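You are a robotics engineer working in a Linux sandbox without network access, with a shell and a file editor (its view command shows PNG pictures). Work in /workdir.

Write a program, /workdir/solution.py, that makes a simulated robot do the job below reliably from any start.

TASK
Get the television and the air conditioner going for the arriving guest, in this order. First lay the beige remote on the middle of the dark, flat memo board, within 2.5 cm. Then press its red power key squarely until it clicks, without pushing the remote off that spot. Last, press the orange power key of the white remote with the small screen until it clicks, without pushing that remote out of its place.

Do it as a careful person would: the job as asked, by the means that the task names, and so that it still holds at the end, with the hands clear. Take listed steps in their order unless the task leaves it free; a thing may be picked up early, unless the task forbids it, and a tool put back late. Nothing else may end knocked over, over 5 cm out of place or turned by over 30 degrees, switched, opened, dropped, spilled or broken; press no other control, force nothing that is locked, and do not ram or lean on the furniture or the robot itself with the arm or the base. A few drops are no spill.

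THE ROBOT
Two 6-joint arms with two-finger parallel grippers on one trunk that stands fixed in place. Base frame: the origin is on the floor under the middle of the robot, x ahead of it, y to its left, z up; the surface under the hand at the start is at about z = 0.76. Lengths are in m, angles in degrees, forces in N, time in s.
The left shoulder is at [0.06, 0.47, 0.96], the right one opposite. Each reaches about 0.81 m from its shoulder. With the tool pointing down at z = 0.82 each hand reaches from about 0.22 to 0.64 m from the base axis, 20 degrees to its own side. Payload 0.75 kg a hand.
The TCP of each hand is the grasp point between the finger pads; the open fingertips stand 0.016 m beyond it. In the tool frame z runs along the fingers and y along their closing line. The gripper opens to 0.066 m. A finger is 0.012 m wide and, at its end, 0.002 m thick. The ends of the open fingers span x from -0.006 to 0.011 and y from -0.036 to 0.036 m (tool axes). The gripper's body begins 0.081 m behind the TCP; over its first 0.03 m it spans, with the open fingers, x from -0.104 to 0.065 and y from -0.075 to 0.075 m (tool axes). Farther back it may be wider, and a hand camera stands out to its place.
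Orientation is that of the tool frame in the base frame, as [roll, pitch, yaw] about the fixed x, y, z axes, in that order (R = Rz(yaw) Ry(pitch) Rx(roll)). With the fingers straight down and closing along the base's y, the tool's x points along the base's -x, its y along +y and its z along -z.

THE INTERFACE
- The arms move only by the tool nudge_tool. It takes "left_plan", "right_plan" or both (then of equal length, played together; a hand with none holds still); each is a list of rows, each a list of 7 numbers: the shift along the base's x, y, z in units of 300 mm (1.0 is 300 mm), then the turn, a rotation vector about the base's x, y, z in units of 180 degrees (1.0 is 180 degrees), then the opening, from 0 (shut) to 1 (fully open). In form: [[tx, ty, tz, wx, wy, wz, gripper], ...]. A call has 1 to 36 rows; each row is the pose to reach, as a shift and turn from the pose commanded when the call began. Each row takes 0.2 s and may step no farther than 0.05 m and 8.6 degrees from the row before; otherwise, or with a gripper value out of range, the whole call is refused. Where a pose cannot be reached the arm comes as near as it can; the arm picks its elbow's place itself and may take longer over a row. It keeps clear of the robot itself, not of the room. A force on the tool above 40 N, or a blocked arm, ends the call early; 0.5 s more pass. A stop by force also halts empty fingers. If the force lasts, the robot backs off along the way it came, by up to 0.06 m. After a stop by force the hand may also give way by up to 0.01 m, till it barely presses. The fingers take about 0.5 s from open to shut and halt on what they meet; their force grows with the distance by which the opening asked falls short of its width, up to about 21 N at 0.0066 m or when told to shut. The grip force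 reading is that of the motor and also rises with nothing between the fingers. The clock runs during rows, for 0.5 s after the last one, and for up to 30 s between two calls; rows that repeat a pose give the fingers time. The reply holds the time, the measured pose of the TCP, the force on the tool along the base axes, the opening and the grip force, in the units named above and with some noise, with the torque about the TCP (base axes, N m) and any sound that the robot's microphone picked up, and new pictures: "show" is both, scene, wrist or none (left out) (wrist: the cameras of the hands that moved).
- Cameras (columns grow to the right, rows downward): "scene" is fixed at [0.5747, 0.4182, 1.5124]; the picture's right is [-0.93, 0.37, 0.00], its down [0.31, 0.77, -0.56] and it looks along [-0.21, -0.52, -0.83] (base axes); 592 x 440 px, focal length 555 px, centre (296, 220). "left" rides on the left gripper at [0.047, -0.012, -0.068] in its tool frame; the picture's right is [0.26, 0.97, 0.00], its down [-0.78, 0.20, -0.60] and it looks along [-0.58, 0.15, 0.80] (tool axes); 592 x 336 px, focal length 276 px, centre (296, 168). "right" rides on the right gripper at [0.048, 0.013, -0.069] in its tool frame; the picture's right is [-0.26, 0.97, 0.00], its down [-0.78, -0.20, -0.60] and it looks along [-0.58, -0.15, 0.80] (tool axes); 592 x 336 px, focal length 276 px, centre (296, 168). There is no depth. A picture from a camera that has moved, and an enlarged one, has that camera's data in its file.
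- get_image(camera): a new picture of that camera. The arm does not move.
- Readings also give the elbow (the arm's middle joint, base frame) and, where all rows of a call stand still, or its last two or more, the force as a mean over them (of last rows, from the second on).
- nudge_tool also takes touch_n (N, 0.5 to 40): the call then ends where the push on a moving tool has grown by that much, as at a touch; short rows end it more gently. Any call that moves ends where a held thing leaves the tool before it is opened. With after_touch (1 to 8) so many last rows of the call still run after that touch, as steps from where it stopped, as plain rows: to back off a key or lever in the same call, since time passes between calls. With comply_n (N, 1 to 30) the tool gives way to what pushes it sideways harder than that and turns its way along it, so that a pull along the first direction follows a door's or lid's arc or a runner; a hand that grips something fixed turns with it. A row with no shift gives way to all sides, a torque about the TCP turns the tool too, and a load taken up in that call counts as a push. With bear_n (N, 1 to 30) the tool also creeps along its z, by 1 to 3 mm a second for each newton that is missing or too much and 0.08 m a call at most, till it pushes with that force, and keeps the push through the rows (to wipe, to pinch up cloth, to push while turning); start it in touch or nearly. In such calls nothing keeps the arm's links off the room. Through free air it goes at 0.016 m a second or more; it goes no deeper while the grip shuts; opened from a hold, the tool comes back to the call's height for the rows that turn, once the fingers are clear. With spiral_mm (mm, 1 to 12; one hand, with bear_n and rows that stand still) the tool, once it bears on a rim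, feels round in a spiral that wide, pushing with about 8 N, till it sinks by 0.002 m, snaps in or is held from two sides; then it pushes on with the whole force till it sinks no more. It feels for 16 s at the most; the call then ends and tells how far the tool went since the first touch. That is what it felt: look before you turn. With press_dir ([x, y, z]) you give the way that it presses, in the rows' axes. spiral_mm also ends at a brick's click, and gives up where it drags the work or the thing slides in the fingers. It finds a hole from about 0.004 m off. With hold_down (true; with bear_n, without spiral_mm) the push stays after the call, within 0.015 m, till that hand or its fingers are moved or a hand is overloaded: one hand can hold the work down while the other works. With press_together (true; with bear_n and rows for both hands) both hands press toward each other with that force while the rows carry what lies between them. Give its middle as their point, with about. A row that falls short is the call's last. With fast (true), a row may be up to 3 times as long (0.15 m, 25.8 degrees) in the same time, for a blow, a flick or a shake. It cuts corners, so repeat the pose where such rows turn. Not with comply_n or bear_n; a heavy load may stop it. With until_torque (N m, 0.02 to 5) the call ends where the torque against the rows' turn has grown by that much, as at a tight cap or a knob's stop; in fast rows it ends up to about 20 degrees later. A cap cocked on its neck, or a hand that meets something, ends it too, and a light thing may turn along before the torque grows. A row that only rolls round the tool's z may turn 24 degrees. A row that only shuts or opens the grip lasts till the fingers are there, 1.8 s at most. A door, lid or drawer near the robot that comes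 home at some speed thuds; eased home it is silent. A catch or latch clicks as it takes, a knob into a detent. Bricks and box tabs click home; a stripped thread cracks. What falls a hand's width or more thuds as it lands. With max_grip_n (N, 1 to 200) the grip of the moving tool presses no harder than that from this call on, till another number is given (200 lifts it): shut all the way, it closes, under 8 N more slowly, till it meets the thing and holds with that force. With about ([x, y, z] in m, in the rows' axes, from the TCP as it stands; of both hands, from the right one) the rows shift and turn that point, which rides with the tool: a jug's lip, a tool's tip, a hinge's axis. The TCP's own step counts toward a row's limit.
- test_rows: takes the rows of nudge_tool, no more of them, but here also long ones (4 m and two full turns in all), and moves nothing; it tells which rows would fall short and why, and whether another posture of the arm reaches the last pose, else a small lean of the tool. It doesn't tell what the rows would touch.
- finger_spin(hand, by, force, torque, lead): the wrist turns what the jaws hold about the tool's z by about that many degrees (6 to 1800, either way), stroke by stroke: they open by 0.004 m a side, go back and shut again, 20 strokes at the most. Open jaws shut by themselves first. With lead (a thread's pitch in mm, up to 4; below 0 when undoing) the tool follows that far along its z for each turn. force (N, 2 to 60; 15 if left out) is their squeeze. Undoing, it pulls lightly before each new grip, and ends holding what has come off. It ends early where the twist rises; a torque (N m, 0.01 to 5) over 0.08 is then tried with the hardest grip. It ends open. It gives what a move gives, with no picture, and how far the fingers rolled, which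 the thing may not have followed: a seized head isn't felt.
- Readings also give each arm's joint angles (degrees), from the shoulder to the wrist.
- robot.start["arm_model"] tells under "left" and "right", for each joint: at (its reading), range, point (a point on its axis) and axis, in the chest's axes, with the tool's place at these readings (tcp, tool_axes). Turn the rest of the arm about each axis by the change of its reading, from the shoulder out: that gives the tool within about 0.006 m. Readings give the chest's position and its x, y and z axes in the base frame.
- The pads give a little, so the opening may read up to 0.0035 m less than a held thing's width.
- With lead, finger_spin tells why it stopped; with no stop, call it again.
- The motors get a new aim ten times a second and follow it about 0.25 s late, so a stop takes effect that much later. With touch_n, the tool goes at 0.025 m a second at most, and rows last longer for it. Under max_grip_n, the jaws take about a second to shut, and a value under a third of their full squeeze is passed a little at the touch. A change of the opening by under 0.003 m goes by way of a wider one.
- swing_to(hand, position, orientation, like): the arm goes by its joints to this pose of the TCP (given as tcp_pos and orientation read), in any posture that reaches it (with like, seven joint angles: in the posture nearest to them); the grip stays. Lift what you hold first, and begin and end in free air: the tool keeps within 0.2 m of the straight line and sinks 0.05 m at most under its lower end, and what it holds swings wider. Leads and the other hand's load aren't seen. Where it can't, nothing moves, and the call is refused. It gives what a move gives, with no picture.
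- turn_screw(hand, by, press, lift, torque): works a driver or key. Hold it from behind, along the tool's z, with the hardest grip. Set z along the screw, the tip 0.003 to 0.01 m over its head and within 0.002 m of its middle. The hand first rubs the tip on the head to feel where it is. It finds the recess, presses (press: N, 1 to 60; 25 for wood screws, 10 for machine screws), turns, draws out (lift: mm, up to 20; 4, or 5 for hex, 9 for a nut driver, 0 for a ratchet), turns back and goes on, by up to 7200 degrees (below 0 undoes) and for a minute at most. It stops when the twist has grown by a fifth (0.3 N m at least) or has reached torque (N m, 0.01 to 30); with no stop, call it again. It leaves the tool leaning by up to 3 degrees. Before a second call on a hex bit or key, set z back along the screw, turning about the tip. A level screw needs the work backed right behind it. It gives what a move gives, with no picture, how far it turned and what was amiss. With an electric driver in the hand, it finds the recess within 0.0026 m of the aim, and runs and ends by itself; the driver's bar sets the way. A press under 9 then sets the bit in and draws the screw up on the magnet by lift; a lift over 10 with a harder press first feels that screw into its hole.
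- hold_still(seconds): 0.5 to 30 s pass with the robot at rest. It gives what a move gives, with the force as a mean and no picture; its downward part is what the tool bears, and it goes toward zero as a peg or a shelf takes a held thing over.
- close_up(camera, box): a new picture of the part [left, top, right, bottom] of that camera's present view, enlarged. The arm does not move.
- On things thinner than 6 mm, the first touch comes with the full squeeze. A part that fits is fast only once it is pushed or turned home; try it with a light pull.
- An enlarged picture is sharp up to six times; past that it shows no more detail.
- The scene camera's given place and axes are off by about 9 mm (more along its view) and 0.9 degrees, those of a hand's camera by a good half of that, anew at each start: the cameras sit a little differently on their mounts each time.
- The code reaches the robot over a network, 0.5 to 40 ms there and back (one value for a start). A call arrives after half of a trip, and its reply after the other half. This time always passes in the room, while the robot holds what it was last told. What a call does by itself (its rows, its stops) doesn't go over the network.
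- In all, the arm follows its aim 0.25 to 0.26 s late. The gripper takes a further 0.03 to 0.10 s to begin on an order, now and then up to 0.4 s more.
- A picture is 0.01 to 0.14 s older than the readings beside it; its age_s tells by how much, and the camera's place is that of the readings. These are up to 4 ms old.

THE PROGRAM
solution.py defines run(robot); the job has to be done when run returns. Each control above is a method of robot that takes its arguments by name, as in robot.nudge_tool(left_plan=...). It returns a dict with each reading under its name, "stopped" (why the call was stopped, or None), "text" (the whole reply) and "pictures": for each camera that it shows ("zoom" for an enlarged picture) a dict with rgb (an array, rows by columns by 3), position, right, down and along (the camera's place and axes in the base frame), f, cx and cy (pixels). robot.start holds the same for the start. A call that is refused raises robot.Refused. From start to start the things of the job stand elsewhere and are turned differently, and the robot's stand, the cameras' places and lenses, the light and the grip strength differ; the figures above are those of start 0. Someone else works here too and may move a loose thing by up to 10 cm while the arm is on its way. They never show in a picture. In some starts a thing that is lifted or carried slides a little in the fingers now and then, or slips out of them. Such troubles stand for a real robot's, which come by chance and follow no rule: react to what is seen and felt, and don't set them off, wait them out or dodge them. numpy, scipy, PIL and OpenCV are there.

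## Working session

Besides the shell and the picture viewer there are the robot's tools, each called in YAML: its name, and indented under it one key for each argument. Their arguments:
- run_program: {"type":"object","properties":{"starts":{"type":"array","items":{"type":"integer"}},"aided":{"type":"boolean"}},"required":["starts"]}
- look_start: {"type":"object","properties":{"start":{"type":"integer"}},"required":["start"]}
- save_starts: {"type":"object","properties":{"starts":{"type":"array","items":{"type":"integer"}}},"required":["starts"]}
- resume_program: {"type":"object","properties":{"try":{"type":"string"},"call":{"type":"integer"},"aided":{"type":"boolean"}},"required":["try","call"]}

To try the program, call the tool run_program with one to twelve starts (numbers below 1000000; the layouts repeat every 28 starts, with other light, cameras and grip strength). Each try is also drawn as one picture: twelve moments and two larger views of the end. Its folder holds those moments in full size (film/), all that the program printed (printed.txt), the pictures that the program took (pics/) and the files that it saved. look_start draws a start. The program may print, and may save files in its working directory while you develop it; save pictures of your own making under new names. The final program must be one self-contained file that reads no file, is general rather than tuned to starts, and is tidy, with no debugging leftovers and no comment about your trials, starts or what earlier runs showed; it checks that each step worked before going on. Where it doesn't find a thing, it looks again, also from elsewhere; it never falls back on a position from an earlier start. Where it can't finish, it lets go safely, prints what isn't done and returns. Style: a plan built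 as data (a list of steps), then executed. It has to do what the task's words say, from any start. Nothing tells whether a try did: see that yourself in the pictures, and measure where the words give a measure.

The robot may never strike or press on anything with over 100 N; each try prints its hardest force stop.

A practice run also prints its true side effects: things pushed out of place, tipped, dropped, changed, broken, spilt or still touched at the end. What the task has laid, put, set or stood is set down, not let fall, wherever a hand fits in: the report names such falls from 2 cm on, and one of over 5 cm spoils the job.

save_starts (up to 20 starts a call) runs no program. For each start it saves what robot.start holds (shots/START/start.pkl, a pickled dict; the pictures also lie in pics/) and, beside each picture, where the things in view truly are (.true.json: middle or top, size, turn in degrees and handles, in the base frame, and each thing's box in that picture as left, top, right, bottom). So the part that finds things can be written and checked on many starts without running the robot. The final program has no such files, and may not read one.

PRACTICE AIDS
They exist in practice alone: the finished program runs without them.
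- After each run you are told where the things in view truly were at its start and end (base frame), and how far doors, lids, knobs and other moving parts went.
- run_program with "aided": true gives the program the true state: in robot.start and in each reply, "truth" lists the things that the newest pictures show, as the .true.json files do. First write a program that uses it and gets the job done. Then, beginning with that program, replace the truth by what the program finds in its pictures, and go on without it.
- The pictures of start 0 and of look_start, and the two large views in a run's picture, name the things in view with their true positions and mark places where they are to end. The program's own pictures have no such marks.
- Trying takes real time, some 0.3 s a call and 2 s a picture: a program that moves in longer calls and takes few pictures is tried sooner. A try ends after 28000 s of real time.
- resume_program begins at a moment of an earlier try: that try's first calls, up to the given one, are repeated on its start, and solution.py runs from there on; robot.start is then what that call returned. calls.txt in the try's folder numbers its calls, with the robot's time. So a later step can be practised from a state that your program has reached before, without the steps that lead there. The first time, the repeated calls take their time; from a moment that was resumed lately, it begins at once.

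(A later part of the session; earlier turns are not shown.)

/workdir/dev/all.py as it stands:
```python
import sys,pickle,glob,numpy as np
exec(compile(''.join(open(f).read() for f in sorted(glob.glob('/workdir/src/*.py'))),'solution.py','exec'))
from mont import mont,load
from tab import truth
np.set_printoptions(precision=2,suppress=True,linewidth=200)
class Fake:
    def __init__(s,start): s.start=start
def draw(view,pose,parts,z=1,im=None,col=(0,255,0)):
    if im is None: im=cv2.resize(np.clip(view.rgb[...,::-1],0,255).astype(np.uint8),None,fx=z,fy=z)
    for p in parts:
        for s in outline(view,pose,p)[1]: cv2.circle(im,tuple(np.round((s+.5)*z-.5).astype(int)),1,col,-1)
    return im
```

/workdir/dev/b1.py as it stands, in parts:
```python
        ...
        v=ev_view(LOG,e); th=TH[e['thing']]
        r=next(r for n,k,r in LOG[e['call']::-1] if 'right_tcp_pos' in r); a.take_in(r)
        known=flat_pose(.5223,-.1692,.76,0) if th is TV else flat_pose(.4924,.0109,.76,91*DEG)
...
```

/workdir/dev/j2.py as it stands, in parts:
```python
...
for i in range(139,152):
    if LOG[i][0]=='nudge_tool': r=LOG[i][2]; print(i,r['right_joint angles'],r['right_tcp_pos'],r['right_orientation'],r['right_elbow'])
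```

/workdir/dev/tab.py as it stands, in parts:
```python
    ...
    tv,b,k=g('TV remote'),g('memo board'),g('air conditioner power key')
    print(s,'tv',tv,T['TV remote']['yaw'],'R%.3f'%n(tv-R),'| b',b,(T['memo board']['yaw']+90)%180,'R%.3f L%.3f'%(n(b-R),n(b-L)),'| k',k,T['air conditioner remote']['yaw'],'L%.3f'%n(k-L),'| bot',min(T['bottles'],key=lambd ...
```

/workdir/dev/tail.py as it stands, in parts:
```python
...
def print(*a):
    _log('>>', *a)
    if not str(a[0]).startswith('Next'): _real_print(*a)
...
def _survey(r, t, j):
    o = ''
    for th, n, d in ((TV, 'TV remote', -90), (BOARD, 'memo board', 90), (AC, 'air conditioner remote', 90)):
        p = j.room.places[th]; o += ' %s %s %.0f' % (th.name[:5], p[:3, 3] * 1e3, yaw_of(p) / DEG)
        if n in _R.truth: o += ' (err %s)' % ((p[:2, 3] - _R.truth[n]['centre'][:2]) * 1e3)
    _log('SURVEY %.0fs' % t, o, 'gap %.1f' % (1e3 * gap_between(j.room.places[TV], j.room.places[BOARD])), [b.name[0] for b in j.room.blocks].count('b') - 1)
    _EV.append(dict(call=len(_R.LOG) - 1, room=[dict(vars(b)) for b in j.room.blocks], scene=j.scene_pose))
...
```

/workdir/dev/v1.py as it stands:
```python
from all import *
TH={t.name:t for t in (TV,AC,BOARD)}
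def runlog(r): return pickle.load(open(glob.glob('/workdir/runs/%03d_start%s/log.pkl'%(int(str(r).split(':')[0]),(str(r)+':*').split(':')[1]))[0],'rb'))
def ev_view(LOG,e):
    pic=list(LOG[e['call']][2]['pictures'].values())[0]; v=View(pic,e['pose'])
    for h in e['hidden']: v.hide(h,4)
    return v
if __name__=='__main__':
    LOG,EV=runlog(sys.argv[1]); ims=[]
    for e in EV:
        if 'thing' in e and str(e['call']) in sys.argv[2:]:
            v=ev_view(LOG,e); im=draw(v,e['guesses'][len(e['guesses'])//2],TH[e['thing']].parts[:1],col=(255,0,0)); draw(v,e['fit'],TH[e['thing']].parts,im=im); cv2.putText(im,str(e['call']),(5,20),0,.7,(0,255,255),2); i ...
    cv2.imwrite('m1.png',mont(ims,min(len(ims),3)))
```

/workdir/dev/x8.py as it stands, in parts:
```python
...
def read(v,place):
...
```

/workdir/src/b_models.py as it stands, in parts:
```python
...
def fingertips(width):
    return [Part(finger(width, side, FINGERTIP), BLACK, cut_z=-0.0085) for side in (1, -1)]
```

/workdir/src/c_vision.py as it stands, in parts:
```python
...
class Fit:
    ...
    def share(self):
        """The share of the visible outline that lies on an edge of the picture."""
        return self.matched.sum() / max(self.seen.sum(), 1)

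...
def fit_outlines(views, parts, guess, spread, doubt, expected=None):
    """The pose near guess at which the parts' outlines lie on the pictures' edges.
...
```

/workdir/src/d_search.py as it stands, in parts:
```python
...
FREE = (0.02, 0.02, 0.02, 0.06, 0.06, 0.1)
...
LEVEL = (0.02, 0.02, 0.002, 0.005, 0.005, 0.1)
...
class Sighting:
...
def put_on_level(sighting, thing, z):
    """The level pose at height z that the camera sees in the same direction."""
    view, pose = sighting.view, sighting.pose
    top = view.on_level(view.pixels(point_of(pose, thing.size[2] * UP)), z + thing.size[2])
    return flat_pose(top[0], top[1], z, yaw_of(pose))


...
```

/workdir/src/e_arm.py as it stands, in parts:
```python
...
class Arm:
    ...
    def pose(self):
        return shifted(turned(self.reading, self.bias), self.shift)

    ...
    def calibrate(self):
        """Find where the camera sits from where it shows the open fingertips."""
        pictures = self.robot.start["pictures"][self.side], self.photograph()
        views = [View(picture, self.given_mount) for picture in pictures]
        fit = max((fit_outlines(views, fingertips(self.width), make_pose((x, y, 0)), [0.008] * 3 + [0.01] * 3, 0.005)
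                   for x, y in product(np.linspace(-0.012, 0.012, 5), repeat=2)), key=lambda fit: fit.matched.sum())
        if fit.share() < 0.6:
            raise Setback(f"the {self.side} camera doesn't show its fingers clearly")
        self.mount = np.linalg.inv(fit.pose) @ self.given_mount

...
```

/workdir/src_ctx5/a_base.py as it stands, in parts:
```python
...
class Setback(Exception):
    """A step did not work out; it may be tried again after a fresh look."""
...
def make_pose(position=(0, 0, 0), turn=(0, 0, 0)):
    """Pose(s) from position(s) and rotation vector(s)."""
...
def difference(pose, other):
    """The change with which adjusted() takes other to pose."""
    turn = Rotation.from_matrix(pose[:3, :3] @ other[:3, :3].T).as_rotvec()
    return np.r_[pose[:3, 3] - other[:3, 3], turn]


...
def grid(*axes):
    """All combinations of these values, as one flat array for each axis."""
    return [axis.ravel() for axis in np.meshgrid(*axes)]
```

```bash
cd /workdir; cp -r src src_ctx6; python3 - <<'E'
p='src/e_arm.py'; s=open(p).read()
a=s.index("        fit = max((fit_outlines(views, fingertips"); b=s.index("            raise Setback(f\"the {self.side} camera doesn't")
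s=s[:a]+'''        aside, ahead = np.linspace(-0.012, 0.012, 5), np.linspace(-0.02, 0.02, 5)
        guesses = make_pose(np.transpose(grid(aside, aside, ahead)) @ self.given_mount[:3, :3].T)
        fits = [fit_outlines(views, fingertips(self.width), guess, [0.008] * 3 + [0.01] * 3, 0.005)
                for guess in guesses]
        fit = max(fits, key=lambda fit: fit.matched.sum())
        if np.any(fit.matched <= 0.7 * fit.seen):
'''+s[b:]
s=s.replace("camera doesn't show its fingers clearly","camera doesn't show both fingers clearly")
open(p,'w').write(s)
E
grep -v "steer\|  bear\|glide" runs/025_start57/log.txt | sed -n 14,200p | cut -c1-220
```

```text
[13 34]   jaws left 0.066 0.0659
[14 39]   travel left err [ -2.6  -3.2 -16.5   1.7   1.5   0.2] F [-12.8  14.2  -4. ]
[17 39]     fit memo board OK 0.99/122
[17 39]   anchor left [ 8.   5.6 -0.4  0.2 -0.3 -0.4] shift [-7.8 -5.9  0.8] bias [-0.2  0.3  0.4]
[18 46]   travel left err [-3.3  1.9  6.2  0.2 -2.8 -0.2] F [ 9.5 -1.4  7. ]
[20 46]     fit beige remote OK 0.95/450
[21 46]     fit white remote OK 0.97/588
[22 46]     fit memo board OK 1.00/129
[22 46] SURVEY 11s  beige [ 618.5 -214.   760. ] -1 (err [ -8.5 -11. ]) memo  [570.7 -73.2 760. ] 23 (err [-7.3 -9.2]) white [494.3  82.  760. ] 12 (err [-5.7 -8. ]) gap 148.7 6
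[22 46] >> Next: lay the beige remote on the middle of the memo board
[22 46] CARRY 5s right cost 26 along 0 lean 20 roll 0 -> [ 500. -220.] yaw -40 lift 26 last False
[23 63]   jaws right 0.06 0.0601
[25 70]   travel right err [ 0.2  0.2 -3.2  0.3 -0.  -0.2] F [-16.1  -8.9   0.2]
[26 70]     fit beige remote OK 1.00/218
[26 70]   anchor right [5.5 4.3 1.1 0.4 0.7 0.1] shift [-9.5 -7.7  2.2] bias [ 0.1 -1.3  1.1]
[28 73]     fit beige remote OK 1.00/243
[28 73]   anchor right [-0.1  0.2  0.7  0.2  0.2 -0. ] shift [-9.6 -7.7  1.4] bias [-0.1 -1.5  1.1]
[30 75]     fit beige remote OK 0.99/262
[30 75]   anchor right [0.1 0.5 0.4 0.  0.1 0.1] shift [-9.8 -8.2  1. ] bias [-0.2 -1.6  1.1]
[30 75]  approached right beige remote slant 20 roll 0 joints [ 27.6  66.3  40.1 -10.1  57.8  33.4]
[32 77]   lineup [-1.1 -0.5  0. ] h 19.4 of 19
[33 77]     fit beige remote OK 0.98/267
[33 77]   anchor right [-0.3 -0.  -0.1 -0.1  0.2  0. ] shift [-9.6 -8.2  1.1] bias [-0.1 -1.7  1.1]
[41 87]   jaws right 0 0.0374
[42 87]     fit beige remote OK 0.93/267
[42 87]   hold [ 0.2 -0.1  0.1  0.1 -0.1 -0.1] 0.0374
[43 89]   rise [ 618.4 -212.2  797.6]
[45 90]     fit beige remote OK 0.91/266
[45 90]   hold [-0.  -0.   0.1 -0.  -0.  -0. ] 0.0374
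[48 97]     fit beige remote OK 0.92/268
[48 97]   hold [ 0.1  0.  -0.  -0.   0.   0. ] 0.0374
[51 102]   lineup [-0.7 -0.1  0. ] h 6.1 of 8
[58 111]   jaws right 0.06 0.0604
[59 113]   rise [ 506.4 -210.   813.6]
[61 120]   travel right err [-4.9  1.5  4.1  0.  -2.5  0. ] F [7.2 2.2 6. ]
[63 120]     fit beige remote OK 0.87/433
[64 120]     fit white remote OK 0.97/588
[65 120]     fit memo board OK 0.99/129
[65 120] SURVEY 8s  beige [ 500.5 -216.7  760. ] -38 (err [ -9.5 -10.7]) memo  [570.7 -73.2 760. ] 23 (err [-7.3 -9.2]) white [494.3  82.  760. ] 12 (err [-5.7 -8. ]) gap 159.7 6
[65 120] >> Next: lay the beige remote on the middle of the memo board
[65 120] CARRY 3s right cost 15 along -0 lean 25 roll 0 -> [570.7 -73.2] yaw -147 lift 26 last True
[65 120]   jaws right 0.06 0.0604
[68 140]   travel right err [-1.1 -0.8 -1.1 -0.3 -0.   0.1] F [ 0.5 -0.4  4.9]
[69 140]     fit beige remote OK 1.00/81
[69 140]   anchor right [-0.9  0.6  2.  -0.  -0.1  0.3] shift [-8.7 -9.  -1. ] bias [-0.1 -1.7  0.7]
[71 143]     fit beige remote OK 1.00/86
[71 143]   anchor right [ 0.3  0.   0.7 -0.  -0.4 -0.1] shift [-8.4 -9.  -1.8] bias [-0.1 -1.3  0.8]
[73 145]     fit beige remote OK 0.97/144
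[73 145]   anchor right [-0.   0.7 -0.2  0.2 -0.  -0. ] shift [-8.4 -9.5 -1.6] bias [-0.2 -1.2  0.8]
[73 145]  approached right beige remote slant 25 roll 0 joints [  21.5   64.7   44.7   22.2   85.  -124.3]
[76 149]   lineup [-0.4 -0.3  0. ] h 17.6 of 19
[77 149]     fit beige remote OK 0.95/194
[77 149]   anchor right [-0.1  0.1  0.  -0.2  0.2  0.1] shift [-8.4 -9.7 -1.6] bias [-0.1 -1.4  0.7]
[85 159]   jaws right 0 0.0372
[86 159]     fit beige remote OK 0.95/340
[86 159]   hold [-0.   2.   0.1 -0.1 -0.1  0.4] 0.0372
[87 161]   rise [ 509.  -219.7  796.5]
[89 162]     fit beige remote OK 0.95/340
[89 162]   hold [ 0. -0. -0.  0.  0.  0.] 0.0372
[93 175]     fit beige remote NO 0.56/377
[102 187]   jaws right 0.06 0.0602
[102 187] >> Setback: the beige remote doesn't sit in the hand as it should
[103 188]   rise [569.  -72.3 818.4]
[105 196]   travel right err [-5.4  3.   4.7  0.2 -2.4  0.1] F [8.  2.9 5.8]
[107 196]     fit beige remote NO 0.56/396
[108 196]     fit beige remote NO 0.18/337
[109 196]     fit beige remote NO 0.21/290
[110 207]   travel right err [  7.7  -4.6 -20.2  -1.6   1.5  -0.1] F [-16.6 -16.2  -5.6]
[112 207]     fit beige remote OK 0.90/363
[113 216]   travel right err [-4.5  0.4  4.5 -0.1 -2.2 -0.4] F [8.  1.2 5.8]
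[114 216]     fit white remote OK 0.97/588
[115 216]     fit memo board OK 0.98/122
[115 216] SURVEY 17s  beige [565.9 -81.6 768. ] -146 (err [ -9.1 -19.6]) memo  [570.7 -73.2 760. ] 23 (err [-7.3 -9.2]) white [494.3  82.  760. ] 12 (err [-5.7 -8. ]) gap 9.7 6
[115 216] >> Next: press the red power key of the beige remote
[116 224]   jaws right 0 0.0
[118 230]   travel right err [ 0.4 -0.7 -2.   0.1  0.2 -0.1] F [-14.1  -9.   -0.3]
[119 230]     fit beige remote OK 0.99/239
[119 230]   anchor right [ 1.1  7.9 -4.5  0.2 -0.1  0.5] shift [ -9.9 -16.6   3.3] bias [-0.3 -1.3  0.2]
[121 233]     fit beige remote OK 1.00/249
[121 233]   anchor right [-0.1  0.1  1.   0.1 -0.2 -0. ] shift [ -9.5 -16.6   2.4] bias [-0.4 -1.2  0.2]
[123 235]     fit beige remote OK 0.99/154
[123 235]   anchor right [ 0.2  0.4  0.6  0.2 -0.1  0.1] shift [ -9.6 -16.7   2.1] bias [-0.6 -1.1  0.1]
[123 235]  approached right beige remote slant 18 roll 15 joints [34.4 62.2 44.1 16.5 64.   0. ]
[126 238]   lineup [-0.5  0.2  0. ] h 16.1 of 16
[127 238]     fit beige remote OK 0.95/147
[127 238]   anchor right [0.2 0.4 0.2 0.2 0.  0.1] shift [ -9.9 -16.9   1.9] bias [-0.8 -1.1  0. ]
[128 240]    HEARD/STOP click None
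[129 242]   rise [ 517.1 -104.8  827.2]
[130 243]   rise [ 522.4 -101.3  856.5]
[132 250]   travel right err [-4.7  1.9  7.2  0.4 -2.3 -0.3] F [7.8 1.5 4.7]
[134 250]     fit beige remote NO 0.54/396
[135 250]     fit beige remote NO 0.18/316
[136 250]     fit beige remote NO 0.19/324
[137 261]   travel right err [  3.7  -1.5 -20.4  -1.7   1.7  -0. ] F [-17.2 -17.3  -7.1]
[139 261]     fit beige remote NO 0.20/324
[140 261]     fit beige remote NO 0.20/418
[141 261]     fit beige remote NO 0.15/204
[142 274]   travel right err [ 0.3 -1.6  4.6  0.1 -0.1 -0.1] F [-1.7 -4.7 -8.1]
[144 274]     fit beige remote OK 0.94/343
[145 282]   travel right err [-2.8  0.4  1.6 -0.2 -2.   0.1] F [7.4 1.2 5.8]
[146 282]     fit white remote OK 0.97/588
[147 282]     fit memo board OK 0.96/112
[147 282] SURVEY 24s  beige [566.2 -95.6 768. ] -147 (err [ -8.8 -33.6]) memo  [570.7 -73.1 760. ] 23 (err [-7.3 -9.1]) white [494.3  82.  760. ] 12 (err [-5.7 -8. ]) gap 22.9 6
[147 282] >> Next: lay the beige remote on the middle of the memo board
[147 282] CARRY 4s right cost 10 along 10 lean 25 roll 0 -> [570.7 -73.1] yaw -147 lift 26 last True
[148 294]   jaws right 0.06 0.0599
[150 300]   travel right err [ 2.5  2.   2.3  1.  -0.3 -0.3] F [-6.3 -4.2  3.6]
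[151 300]     fit beige remote OK 1.00/105
[151 300]   anchor right [-0.3 12.  -1.5 -0.7  0.5 -0. ] shift [-10.5 -30.2   2.8] bias [-0.1 -1.6  0.1]
[153 303]     fit beige remote OK 1.00/198
[153 303]   anchor right [ 0.1  0.2  0.5 -0.2 -0.1 -0.1] shift [-10.4 -30.7   2.2] bias [ 0.2 -1.5  0.2]
[155 305]     fit beige remote OK 0.96/249
[155 305]   anchor right [-0.3 -0.2  0.2 -0.1 -0.1  0. ] shift [-10.  -30.6   2. ] bias [ 0.2 -1.4  0.2]
[155 305]  approached right beige remote slant 25 roll 0 joints [38.7 64.9 42.9 -2.  48.9  6.3]
[156 306]   lineup [0.5 0.5 0. ] h 19.7 of 19
[157 306]     fit beige remote OK 0.95/228
[157 306]   anchor right [ 0.   0.3 -0.4  0.1 -0.   0. ] shift [-10.  -30.9   2.4] bias [ 0.1 -1.3  0.2]
[165 316]   jaws right 0 0.0376
[166 316]     fit beige remote OK 0.85/388
[166 316]   hold [-0.4  0.6  0.1  0.2 -0.   0.1] 0.0376
[167 317]   rise [ 551.9 -103.   802.7]
[169 319]     fit beige remote OK 0.86/388
[169 319]   hold [ 0. -0. -0.  0.  0.  0.] 0.0376
[172 326]     fit beige remote OK 0.86/388
[172 326]   hold [-0.  0.  0. -0.  0.  0.] 0.0376
[172 326]     fit memo board OK 1.00/32
[172 326]   anchor right [  8.5 -20.2   0.3  -0.    0.1  -0.8] shift [-18.7 -10.9   2.1] bias [ 0.2 -1.4  1. ]
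[175 332]   lineup [1.  0.4 0. ] h 6.4 of 8
[182 341]   jaws right 0.06 0.0601
[183 342]   rise [564.6 -76.5 820.6]
[185 350]   travel right err [-4.7  2.7  4.4  0.5 -2.3  0.3] F [7.7 2.4 5.5]
[187 350]     fit beige remote NO 0.48/393
[188 350]     fit beige remote NO 0.23/332
[189 350]     fit beige remote NO 0.19/324
[190 361]   travel right err [  1.9  -3.7 -18.6  -1.9   1.9  -0.2] F [-16.2 -16.2  -5.5]
[192 361]     fit beige remote NO 0.27/289
[193 361]     fit beige remote NO 0.20/235
[194 361]     fit beige remote NO 0.39/177
[195 367]   travel right err [ 2.6 -0.   9.9  1.1 -0.6 -0.2] F [ 1.1  1.3 -2.3]
[197 367]     fit beige remote OK 0.92/318
[198 375]   travel right err [-4.5  0.6 -0.5 -0.3 -1.1  0.4] F [7.1 1.9 5.5]
[199 375]     fit white remote OK 0.97/588
[200 375]     fit memo board OK 1.00/129
[200 375] SURVEY 18s  beige [575.5 -78.7 768. ] -146 (err [-15.5 -20.7]) memo  [570.9 -73.  760. ] 23 (err [-7.1 -9. ]) white [494.3  82.  760. ] 12 (err [-5.7 -8. ]) gap 7.3 6
[200 375] >> Next: press the orange power key of the white remote
[201 382]   jaws left 0 0.0001
[203 388]   travel left err [ 2.7  1.9  0.8  0.2 -0.5 -0.4] F [-13.3   9.    1.5]
[204 388]     fit white remote OK 0.89/276
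[204 388]   anchor left [-1.1  0.3  0.2 -0.4  0.2 -0.4] shift [-7.1 -7.2  0.6] bias [0.2 0.1 0.8]
[206 391]     fit white remote OK 0.86/260
[206 391]   anchor left [-0.4 -0.5 -0.9 -0.9 -0.1 -0.2] shift [-6.4 -8.1  1.3] bias [1.1 0.3 1. ]
[208 393]     fit white remote OK 0.92/239
[208 393]   anchor left [-0.  -0.1  0.8  0.6  0.1  0.1] shift [-6.6 -7.3  0.7] bias [0.5 0.2 0.9]
[208 393]  approached left white remote slant 18 roll -15 joints [-38.6  55.9  57.1 -17.3  55.   -0.3]
[211 397]   lineup [ 0.6 -0.2  0. ] h 15.2 of 16
[212 397]     fit white remote OK 0.94/217
[212 397]   anchor left [-0.3  0.  -0.7  0.7  0.5  0.1] shift [-6.7 -6.7  1.4] bias [-0.2 -0.3  0.8]
[213 398]    HEARD/STOP click None
[214 400]   rise [478.   63.1 819.3]
[215 401]   rise [483.2  58.8 847.3]
[217 409]   travel left err [-2.7  0.8  5.6  0.1 -1.8  0.3] F [ 9.6 -2.3  7.9]
[219 409]     fit beige remote NO 0.55/397
[220 409]     fit beige remote NO 0.19/316
[221 409]     fit beige remote NO 0.20/290
[222 419]   travel right err [  4.1  -1.6 -20.3  -1.6   1.5  -0.4] F [-11.9 -12.4  -3.1]
[224 419]     fit beige remote NO 0.28/287
[225 419]     fit beige remote NO 0.20/260
[226 419]     fit beige remote NO 0.18/389
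[227 426]   travel right err [ 1.9  1.7  9.7  1.2 -0.7  0. ] F [-1.1 -4.4 -6.1]
[229 426]     fit beige remote OK 0.93/319
[230 434]   travel right err [-5.1 -0.2 -2.4 -0.3 -1.   0.6] F [7.6 2.  5.5]
[231 434]     fit white remote OK 0.97/588
[232 434]     fit memo board OK 1.00/129
[232 434] SURVEY 19s  beige [575.6 -78.4 768. ] -146 (err [-15.4 -20.4]) memo  [570.9 -73.  760. ] 23 (err [-7.1 -9. ]) white [495.5  81.4 760. ] 12 (err [-5.5 -7.6]) gap 7.2 6
[232 434] >> Done: the beige remote lies on the memo board and both power keys have clicked.
```

```bash
cd /workdir/dev; python3 v1.py 25:57 93 107 112 139 140 144; cat ../src/d_search.py
```

```text
# ---------------------------------------------------------------- searching a picture for things

# How freely a fit may shift along x, y, z and turn about them.
FREE = (0.02, 0.02, 0.02, 0.06, 0.06, 0.1)
STEADY = (0.01, 0.01, 0.008, 0.015, 0.015, 0.1)
LEVEL = (0.02, 0.02, 0.002, 0.005, 0.005, 0.1)


def redness(rgb):
    return (rgb[..., 0] - rgb[..., 1]) / (rgb[..., 0] + rgb[..., 1] + 8)


def paleness(rgb):
    return np.log(rgb[..., 1] + 10) - 3 * np.clip(redness(rgb), 0.08, 0.4)


def slateness(rgb):
    return -3 * np.clip(redness(rgb), 0.02, 0.3) - np.clip((rgb[..., 1] - 120) / 80, 0, 0.5)


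def hue(rgb):
    """0 for red, 1 for yellow; glare and shade leave it as it is."""
    return (rgb[..., 1] - rgb[..., 2]) / np.maximum(rgb[..., 0] - rgb[..., 2], 1)


def warmth(rgb):
    return (rgb[..., 0] - rgb[..., 2]) / (rgb[..., 0] + rgb[..., 2] + 8)


def tanness(rgb):
    strong = np.clip((warmth(rgb) - 0.15) / 0.08, 0, 1)
    return strong * np.clip(2 - np.abs(hue(rgb) - 0.52) / 0.09, 0, 1)


def is_mahogany(rgb):
    return (rgb[..., 0] - rgb[..., 2] > 0.12 * rgb[..., 0] + 5) & (hue(rgb) < 0.4)


def likely_places(view, colour, size, z, radius, count, yaws=np.arange(0, 180, 6) * DEG, least=0.25):
    """Level poses at which a box of this size stands out in colour from all that is around it.

    They lie within radius of the desk's middle, and at least the given share of the box is in view.
    """
    length, width, height = size
    cell = max(width / 40, 0.002)
    rim = 0.007 + height / 4
    axis = np.arange(-radius - length / 2 - rim, radius + length / 2 + rim, cell)
    cells = np.stack(np.meshgrid(axis, axis, [0.0]), -1)[:, :, 0]
    feature = colour(view.rgb)
    found = []
    for yaw in yaws:
        points = transform(flat_pose(*DESK_MIDDLE[:2], z, yaw), cells)
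        foot, top = (view.pixels(points + share * height * UP) for share in (0.2, 0.9))
        known = np.float32(view.sample(foot, view.clear) * view.sample(top, view.clear))
        value = np.minimum(view.sample(foot, feature), view.sample(top, feature)) * known

        def mean(long, wide):
            window = (int(long / cell) | 1, int(wide / cell) | 1)
            share = cv2.blur(known, window)
            return np.where(share > least, cv2.blur(value, window) / np.maximum(share, 1e-3), np.nan)

        ends, flanks = mean(0.008, 0.8 * width), mean(0.9 * length, 0.008)
        around = [np.roll(strip, sign * round((span / 2 + rim) / cell), across)
                  for strip, span, across in ((ends, length, 1), (flanks, width, 0)) for sign in (1, -1)]
        known_sides = np.isfinite(around).sum(0)
        usual = np.nansum(around, 0) / np.maximum(known_sides, 1)
        score = mean(0.95 * length, 0.9 * width) - (np.fmax.reduce(around) + usual) / 2
        near = np.linalg.norm(points[..., :2] - DESK_MIDDLE[:2], axis=-1) < radius
        score = np.where(near & (known_sides >= 2) & np.isfinite(score), score, 0).astype(np.float32)
        peaks = (score == cv2.dilate(score, np.ones((9, 9)))) & (score > 0.1)
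        found += [(s, *p[:2], yaw) for s, p in zip(score[peaks], points[peaks])]
    places = []
    for _, x, y, yaw in sorted(found, reverse=True):
        pose = flat_pose(x, y, z, yaw)
        if len(places) < count and all(gap_between(pose, other) > 0.8 * width for other in places):
            places.append(pose)
    return places


def rough_fit(view, thing, place):
    """The best fit of the thing around a likely place, either way round."""
    guesses = [place @ flat_pose(slide, 0, 0, (turn + flip) * DEG)
               for slide, turn, flip in product((0, -0.018, 0.018), (0, -10, 10), (0, 180))]
    level = max((fit_outlines([view], thing.parts, guess, LEVEL, 0.01) for guess in guesses), key=Fit.merit)
    return max(level, fit_outlines([view], thing.parts, level.pose, FREE, 0.008), key=Fit.merit)


def best_fit(view, thing, guesses, doubt=0.008, least=20, expected=None):
    """The pose near one of the guesses at which the thing is surely seen, or None.

    Where little of it is in view, its height and tilt are taken largely on trust.
    """
    in_view = sum(len(outline(view, guesses[0], part)[0]) for part in thing.parts)
    spread = LEVEL if in_view <= 75 else FREE if expected is None else STEADY
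    fits = [fit_outlines([view], thing.parts, guess, spread, doubt, expected) for guess in guesses]
    fits = [fit for fit in fits if fit.seen.sum() >= least and fit.share() > 0.6 and fit.pose[2, 2] > 0.9
            and key_looks_right(view, thing, fit.pose)]
    return max(fits, key=Fit.merit).pose if fits else None


def key_looks_right(view, thing, pose):
    """False if the power key's place is in view and doesn't show the key's colour."""
    if thing.key is None:
        return True
    spots = transform(pose, thing.key + 0.002 * np.array([(0, 0, 0), (1, 0, 0), (-1, 0, 0), (0, 1, 0), (0, -1, 0)]))
    colour = np.median(view.colours(spots), axis=0)
    return not view.shows(spots).all() or (warmth(colour) > 0.18 and abs(hue(colour) - thing.key_hue) < 0.2)


def enlarge(robot, camera, view, points):
    """A close-up of the part of the view that holds these points."""
    pixels, size = view.pixels(points), np.array(view.clear.shape[::-1])
    half = size * np.clip((np.ptp(pixels, axis=0) / size).max() * 0.65, 0.09, 0.5)
    middle = np.clip((pixels.min(0) + pixels.max(0)) / 2, half, size - half)
    box = np.r_[middle - half, middle + half].round().astype(int).tolist()
    closer = View(robot.close_up(camera=camera, box=box)["pictures"]["zoom"], view.pose)
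    for solid in view.hidden:
        closer.hide(solid, 6)
    return closer


@dataclass
class Sighting:
    view: View
    pose: np.ndarray


def find_thing(robot, camera, view, thing):
    """Search the whole desk for a thing and confirm it in a close-up; None if it isn't in view."""
    colour = slateness if thing is BOARD else paleness
    fits = []
    for place in likely_places(view, colour, thing.size, DESK_Z, 0.36, 14):
        if len(fits) < 4 or max(map(Fit.merit, fits)) < 0.75:
            fits.append(rough_fit(view, thing, place))
    for fit in sorted(fits, key=Fit.merit, reverse=True)[:3]:
        closer = enlarge(robot, camera, view, transform(fit.pose, thing.parts[0].points))
        guesses = [fit.pose @ flat_pose(slide, 0, 0, flip)
                   for slide, flip in product((0, -0.01, 0.01, -0.02, 0.02), (0, np.pi))]
        pose = best_fit(closer, thing, guesses, 0.005, thing.telling)
        if pose is not None:
            return Sighting(closer, pose)
    return None


def put_on_level(sighting, thing, z):
    """The level pose at height z that the camera sees in the same direction."""
    view, pose = sighting.view, sighting.pose
    top = view.on_level(view.pixels(point_of(pose, thing.size[2] * UP)), z + thing.size[2])
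    return flat_pose(top[0], top[1], z, yaw_of(pose))


def screen_is_on(sighting):
    """True if the white remote's screen shows digits, False for dashes, None if it can't be read."""
    across, along = np.meshgrid(*[np.arange(-48, 49) * 0.00025] * 2)
    points = transform(sighting.pose, np.dstack([along, across, 0 * along]) + (*SCREEN, AC.size[2]))
    shade = -sighting.view.sample(sighting.view.pixels(points)).mean(-1)

    def strokes_in(image):
        return cv2.GaussianBlur(image, (0, 0), 2) - cv2.GaussianBlur(image, (0, 0), 7)

    def likeness(strokes):
        drawn = np.zeros(shade.shape, np.float32)
        cv2.polylines(drawn, [np.int32(np.round(np.multiply(stroke, 4) + 48)) for stroke in strokes], False, 1, 7)
        return cv2.matchTemplate(strokes_in(shade)[14:-14, 4:-4], strokes_in(drawn)[19:-19, 9:-9],
                                 cv2.TM_CCOEFF_NORMED).max()

    on, off = likeness(DIGITS_WHEN_ON), likeness(DASHES_WHEN_OFF)
    return on > off if max(on, off) > 0.5 and abs(on - off) > 0.2 else None


def find_tray(view):
    """The tray's pose, from the outline of the tan patch that it makes; a corner of it is enough."""
    tan = cv2.morphologyEx(tanness(view.rgb), cv2.MORPH_OPEN, np.ones((5, 5)))
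    painted = copy(view)
    painted.rgb = cv2.GaussianBlur(np.dstack([100 * tan] * 3), (0, 0), 0.7)
    places = [place for yaws in np.arange(0, 180, 7.5).reshape(4, -1) * DEG for least in (0.25, 0.06)
              for place in likely_places(view, tanness, TRAY.size, DESK_Z, 0.7, 2, yaws, least)]
    fit = max((fit_outlines([painted], TRAY.parts, place, LEVEL, 0.035) for place in places),
              key=Fit.merit, default=None)
    return levelled(fit.pose, DESK_Z) if fit and fit.share() > 0.5 else None


def find_wall(view):
    """The pose of the face of the desk's back wall (x points out of it), from its rear top edge."""
    x, yaw = grid(np.arange(0.15, 0.5, 0.002), np.arange(-8, 8.1, 0.5) * DEG)
    along = np.arange(-0.6, 0.6, 0.01)
    wood = cv2.GaussianBlur(np.float32(is_mahogany(view.rgb)), (0, 0), 1.0)
    score = 0
    for side in (1, -1):
        edge = np.c_[np.full_like(along, side * 0.004 - WALL_THICKNESS), along, np.full_like(along, WALL_HEIGHT)]
        pixels = view.pixels(transform(flat_pose(x, 0, DESK_Z, yaw), edge))
        score = score + side * np.where(view.sample(pixels, view.clear), view.sample(pixels, wood), np.nan)
    score = np.nansum(score, 1)
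    best = score.argmax()
    return flat_pose(x[best], 0, DESK_Z, yaw[best]) if score[best] > 12 else None


def find_bottles(view):
    """Bottles show as a round white lid over a column that hides the desk."""
    column = np.array(grid((-0.015, 0.015), (-0.015, 0.015), np.arange(0.01, 0.13, 0.01))).T
    places = []
    for lid in likely_places(view, paleness, (0.028, 0.028, 0.015), DESK_Z + 0.163, 0.45, 14, [0.0]):
        fit = fit_outlines([view], BOTTLE.parts[:1], levelled(lid, DESK_Z), [0.01, 0.01] + [0.001] * 4, 0.006)
        is_white = view.colours(transform(fit.pose, [BOTTLE.size[2] * UP])).min() > 150
        if is_white and fit.share() > 0.6 and np.mean(redness(view.colours(transform(fit.pose, column))) < 0.2) > 0.8:
            places.append(levelled(fit.pose, DESK_Z))
    return places


def find_wall_fittings(view, wall):
    """The stretches (from, to) along the wall in which something pale covers it."""
    along, up = np.meshgrid(np.arange(-0.6, 0.6, 0.004), np.arange(0.06, 0.11, 0.005))
    pixels = view.pixels(transform(wall, np.dstack([0 * up, along, up])))
    colours = view.sample(pixels)
    covered = (~is_mahogany(colours) & (colours[..., 1] > 60) & (view.sample(pixels, view.clear) > 0)).mean(0) > 0.5
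    ends = along[0, np.flatnonzero(np.diff(np.r_[0, covered[:-1], 0]))].reshape(-1, 2)
    return [(start, end) for start, end in ends if end - start > 0.02]


def find_clutter(view, wall):
    """A map of the desk before the wall: how far each cell is from anything but bare wood."""
    out, along = np.meshgrid(np.arange(0, 0.6, MAP_CELL), np.arange(-0.5, 0.5, MAP_CELL), indexing="ij")
    pixels = view.pixels(transform(wall, np.dstack([out, along, np.full_like(out, 0.008)])))
    covered = ~is_mahogany(view.sample(pixels)) & (view.sample(pixels, view.clear) > 0)
    covered &= view.sample(pixels)[..., 1] > 25
    covered = cv2.morphologyEx(np.uint8(covered), cv2.MORPH_OPEN, np.ones((5, 5)))
    return MAP_CELL * (cv2.distanceTransform(1 - covered, cv2.DIST_L2, 5) - 1)
```

View /workdir/dev/m1.png

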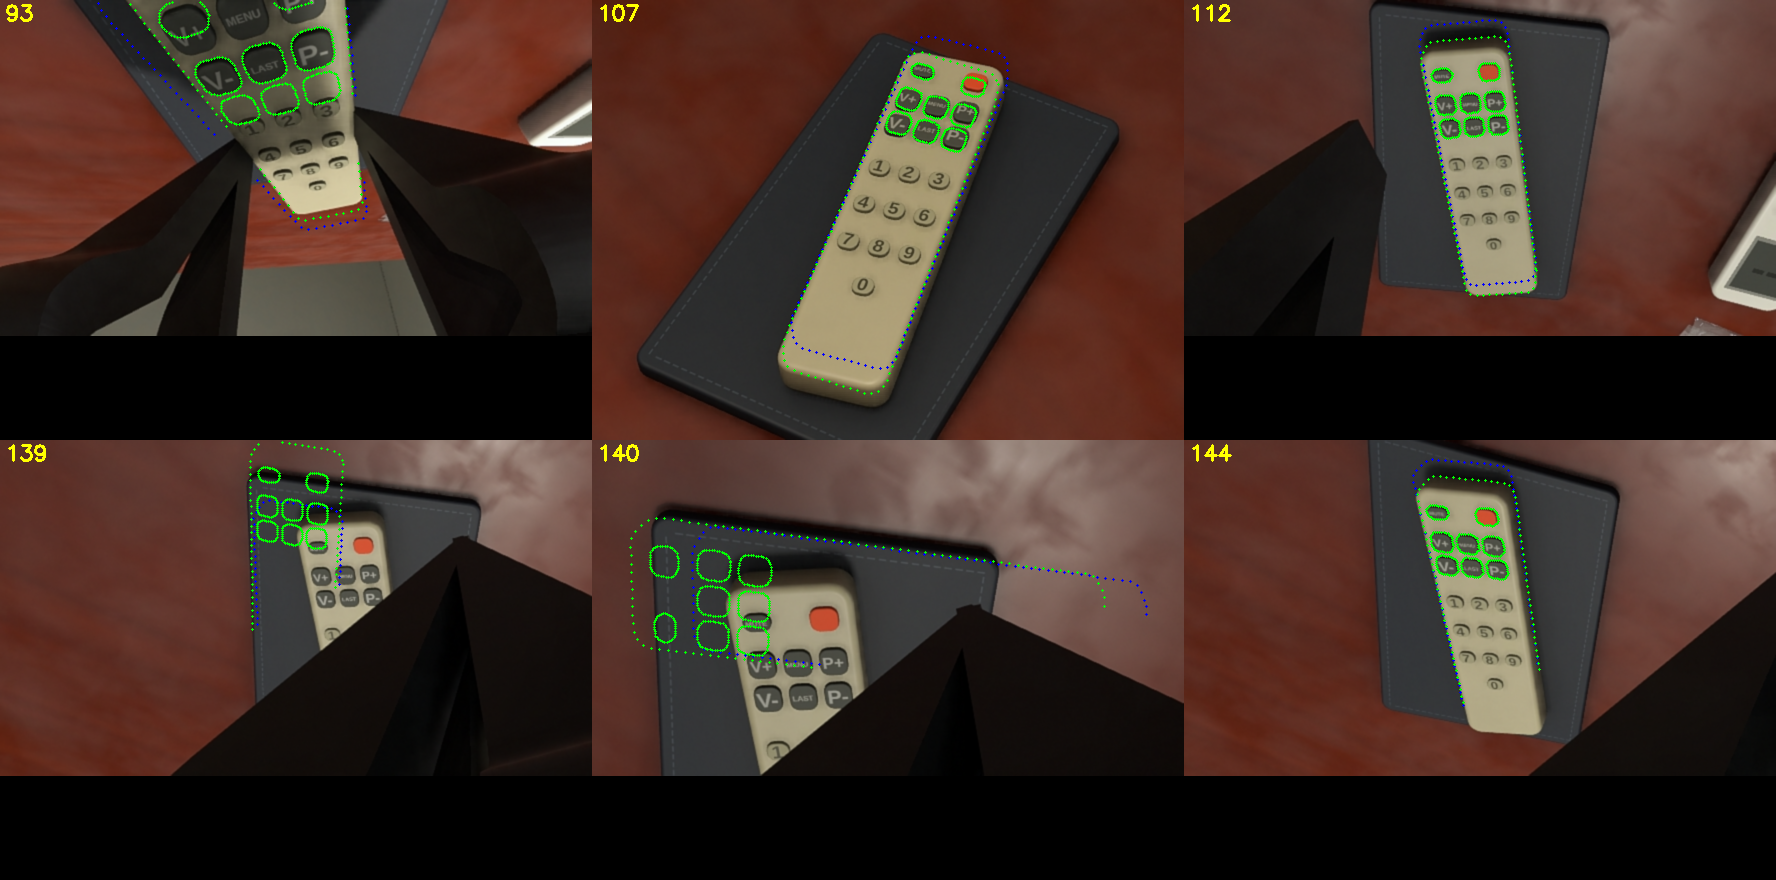

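```bash
cd /workdir/dev; cat > x14.py <<'E'
from v1 import *
LOG,EV=runlog('25:57')
for i in range(88,104):
    n,k,r=LOG[i]
    print(i,n,r.get('right_tcp_pos'),r.get('right_orientation'),r.get('right_gripper_width'),[(t['centre'],t['yaw'],t['tilt'],t['foot_top_z']) for t in r.get('truth',[]) if t['name']=='TV remote'])
MM=np.array([1e3]*3+[57.3]*3)
for e in EV:
    if 'thing' in e and e['call'] in (93,107,134,187,219):
        v=ev_view(LOG,e); th=TH[e['thing']]; print(e['call'],e['doubt'])
        def show(name,fits):
            f=max(fits,key=Fit.merit); print('  ',name,'%.2f'%f.share(),f.matched,f.seen,difference(f.pose,e['guesses'][0])*MM,f.pose[:3,3]*1e3)
        show('plain',[fit_outlines([v],th.parts,g,FREE,e['doubt']) for g in e['guesses']])
        show('keys',[fit_outlines([v],th.parts,fit_outlines([v],th.parts[1:],g,LEVEL,e['doubt']).pose,FREE,0.001) for g in e['guesses']])
        show('level',[fit_outlines([v],th.parts,fit_outlines([v],th.parts,g,LEVEL,e['doubt']).pose,FREE,0.001) for g in e['guesses']])
        show('small',[fit_outlines([v],th.parts,g@make_pose((s,0,0)),FREE,0.002) for g in e['guesses'] for s in (-.0033,0,.0033)])
        if e['call']>93:
            for z in (.76,.768):
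                show('z',[fit_outlines([v],th.parts,put_on_level(Sighting(v,g),th,z),FREE,e['doubt']) for g in e['guesses']])
E
python3 x14.py
```

```text
88 nudge_tool [0.5124, -0.209, 0.8095] [179.0, 25.8, -39.4] 0.0372 [([0.51, -0.205, 0.795], 53.0, 1, [0.787, 0.804])]
89 get_image None None None [([0.51, -0.205, 0.795], 53.0, 1, [0.787, 0.804])]
90 nudge_tool [0.5357, -0.156, 0.8081] [178.1, 25.3, -82.1] 0.0372 [([0.535, -0.152, 0.79], 10.0, 0, [0.782, 0.798])]
91 nudge_tool [0.5631, -0.0903, 0.8061] [178.5, 24.0, -131.7] 0.0372 [([0.565, -0.085, 0.788], -40.0, 1, [0.779, 0.796])]
92 nudge_tool [0.5743, -0.0678, 0.8066] [179.1, 23.7, -147.5] 0.0372 [([0.576, -0.063, 0.789], -56.0, 1, [0.78, 0.797])]
93 get_image None None None [([0.576, -0.063, 0.789], -56.0, 1, [0.78, 0.797])]
94 nudge_tool [0.5741, -0.0674, 0.8065] [179.1, 23.7, -147.6] 0.0372 [([0.576, -0.062, 0.789], -56.0, 1, [0.78, 0.797])]
95 nudge_tool [0.5739, -0.0669, 0.8042] [179.0, 23.7, -147.6] 0.0372 [([0.576, -0.062, 0.786], -56.0, 1, [0.777, 0.795])]
96 nudge_tool [0.5718, -0.0684, 0.7978] [179.2, 22.9, -147.3] 0.0372 [([0.574, -0.064, 0.779], -55.0, 0, [0.771, 0.788])]
97 nudge_tool [0.5715, -0.0686, 0.7947] [179.2, 22.7, -147.4] 0.0372 [([0.573, -0.064, 0.776], -55.0, 1, [0.767, 0.785])]
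98 nudge_tool [0.5717, -0.0683, 0.7946] [179.1, 22.7, -147.4] 0.0372 [([0.573, -0.063, 0.776], -55.0, 1, [0.767, 0.785])]
99 nudge_tool [0.5718, -0.068, 0.7939] [179.1, 22.7, -147.4] 0.0372 [([0.573, -0.063, 0.775], -55.0, 0, [0.767, 0.784])]
100 nudge_tool [0.5721, -0.0678, 0.7939] [179.1, 22.7, -147.4] 0.0372 [([0.574, -0.063, 0.775], -55.0, 0, [0.767, 0.784])]
101 nudge_tool [0.5727, -0.0669, 0.7949] [179.1, 22.8, -147.1] 0.0372 [([0.574, -0.062, 0.777], -55.0, 0, [0.769, 0.785])]
102 nudge_tool [0.5725, -0.0677, 0.7943] [179.3, 22.7, -146.9] 0.0602 [([0.575, -0.062, 0.775], -55.0, 0, [0.767, 0.783])]
103 nudge_tool [0.5774, -0.0626, 0.82] [178.7, 25.0, -147.3] 0.0602 [([0.575, -0.062, 0.775], -55.0, 0, [0.767, 0.783])]
93 0.008
   plain 0.56 [46  2  8 48 47 44  6  6  6] [57 13 39 48 47 46 43 42 42] [10.05  6.64 -7.07  0.07 -0.3  -0.89] [579.51 -68.53 777.27]
   keys 0.53 [34  2  3 48 47 46  7  6  7] [56 13 39 48 47 46 43 42 42] [10.22  6.85 -7.02  0.38 -0.47 -0.82] [579.68 -68.31 777.31]
   level 0.54 [46  2  7 47 47 39  5  6  6] [57 13 39 48 47 46 43 42 42] [10.01  6.64 -7.05  0.08 -0.28 -0.88] [579.48 -68.53 777.29]
   small 0.33 [12  0  0 13 12  6 34 13 11] [45  0  0 23 35 55 49 48 48] [-4.28 -3.44 -5.77 -2.7   3.88 -0.76] [565.19 -78.61 778.57]
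107 0.005
   plain 0.56 [90  8 31  7 23 19  9 23 10] [118  34  31  35  35  35  36  36  36] [-1.86 -5.26 -6.93 -5.29 -2.15  0.38] [ 549.55 -102.93  725.08]
   keys 1.00 [120  35  32  36  36  36  36  36  36] [121  35  33  36  36  36  36  36  36] [14.92 24.74 33.63  1.56  0.61  0.83] [566.33 -72.93 765.64]
   level 0.56 [90  7 31  5 24 20  8 27 11] [118  34  31  35  35  35  36  36  36] [-1.43 -5.08 -6.45 -6.25 -3.01  0.54] [ 549.98 -102.75  725.55]
   small 0.56 [90  5 29 10 10 32  9 11 30] [119  34  32  36  36  36  36  36  36] [ 0.6  -3.29 -5.02 -8.25 -1.34 -0.03] [ 552.01 -100.96  726.99]
   z 1.00 [120  35  31  36  36  36  36  36  36] [121  35  32  36  36  36  36  36  36] [14.99 24.86 33.8   1.6   0.59  0.83] [566.4  -72.81 765.81]
   z 1.00 [120  35  32  36  36  36  36  36  36] [121  35  33  36  36  36  36  36  36] [15.03 24.92 33.9   1.6   0.58  0.84] [566.45 -72.75 765.91]
134 0.005
   plain 0.54 [84  5 31  6 23 20  8 27 11] [118  34  31  35  35  35  36  36  36] [-1.73 -5.02 -6.68 -5.41 -1.87  0.27] [ 549.75 -102.55  725.07]
   keys 0.99 [120  35  31  36  36  36  36  36  36] [121  35  33  36  36  36  36  36  36] [14.98 24.9  33.9   1.51  0.63  0.79] [566.46 -72.63 765.64]
   level 0.56 [92  4 31  5 23 20  7 28 11] [118  34  31  35  35  35  36  36  36] [-1.49 -5.16 -6.7  -6.34 -2.52  0.38] [ 549.99 -102.69  725.05]
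   small 0.55 [91  4 30  5 21 20  8 27 11] [118  34  31  35  35  35  36  36  36] [-1.5  -5.21 -6.77 -6.36 -2.57  0.4 ] [ 549.98 -102.74  724.98]
   z 0.99 [120  35  31  36  36  36  36  36  36] [121  35  33  36  36  36  36  36  36] [15.06 25.02 34.08  1.54  0.61  0.79] [566.54 -72.51 765.83]
   z 1.00 [120  35  32  36  36  36  36  36  36] [121  35  33  36  36  36  36  36  36] [15.1  25.07 34.17  1.54  0.6   0.8 ] [566.58 -72.45 765.92]
187 0.005
   plain 0.48 [54  7 31  5 25 20 11 22 13] [118  34  31  35  35  35  35  35  35] [-1.94 -4.31 -6.21 -3.08 -0.69  0.09] [566.23 -98.46 724.7 ]
   keys 0.99 [120  34  30  36  36  36  36  36  36] [121  34  32  36  36  36  36  36  36] [14.51 25.5  35.1   1.8   0.01  1.11] [582.68 -68.65 766.01]
   level 0.99 [120  34  29  36  36  36  36  36  36] [121  34  32  36  36  36  36  36  36] [14.49 25.47 35.05  1.8   0.02  1.11] [582.66 -68.68 765.96]
   small 0.58 [94  4 31  8 10 33 10 10 32] [119  34  31  35  35  35  36  36  36] [-0.09 -4.8  -7.16 -9.38 -0.92 -0.1 ] [568.08 -98.94 723.75]
   z 0.99 [120  34  30  36  36  36  36  36  36] [121  34  32  36  36  36  36  36  36] [14.6  25.65 35.32  1.84 -0.01  1.12] [582.76 -68.5  766.23]
   z 0.99 [120  34  30  36  36  36  36  36  36] [121  34  32  36  36  36  36  36  36] [14.62 25.69 35.38  1.84 -0.02  1.12] [582.79 -68.46 766.29]
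219 0.005
   plain 0.55 [51  8 31 11 34 24 22 26 13] [119  34  31  35  35  35  36  36  36] [ 2.06  2.95  4.33 -2.14 -1.9   0.76] [570.19 -91.27 735.15]
   keys 1.00 [120  35  32  36  36  36  36  36  36] [121  35  32  36  36  36  36  36  36] [14.47 25.46 35.05  1.85  0.08  1.1 ] [582.6  -68.76 765.88]
   level 1.00 [120  35  32  36  36  36  36  36  36] [121  35  32  36  36  36  36  36  36] [14.46 25.45 35.03  1.85  0.08  1.1 ] [582.59 -68.77 765.86]
   small 0.73 [47 14 32 32 36 36 36 36 24] [119  34  32  36  36  36  36  36  36] [10.25 17.76 24.6   0.42 -0.74  0.96] [578.38 -76.46 755.42]
   z 1.00 [120  35  32  36  36  36  36  36  36] [121  35  32  36  36  36  36  36  36] [14.56 25.61 35.28  1.88  0.05  1.12] [582.69 -68.6  766.11]
   z 1.00 [120  35  32  36  36  36  36  36  36] [121  35  32  36  36  36  36  36  36] [14.58 25.65 35.34  1.88  0.03  1.12] [582.71 -68.57 766.17]
```

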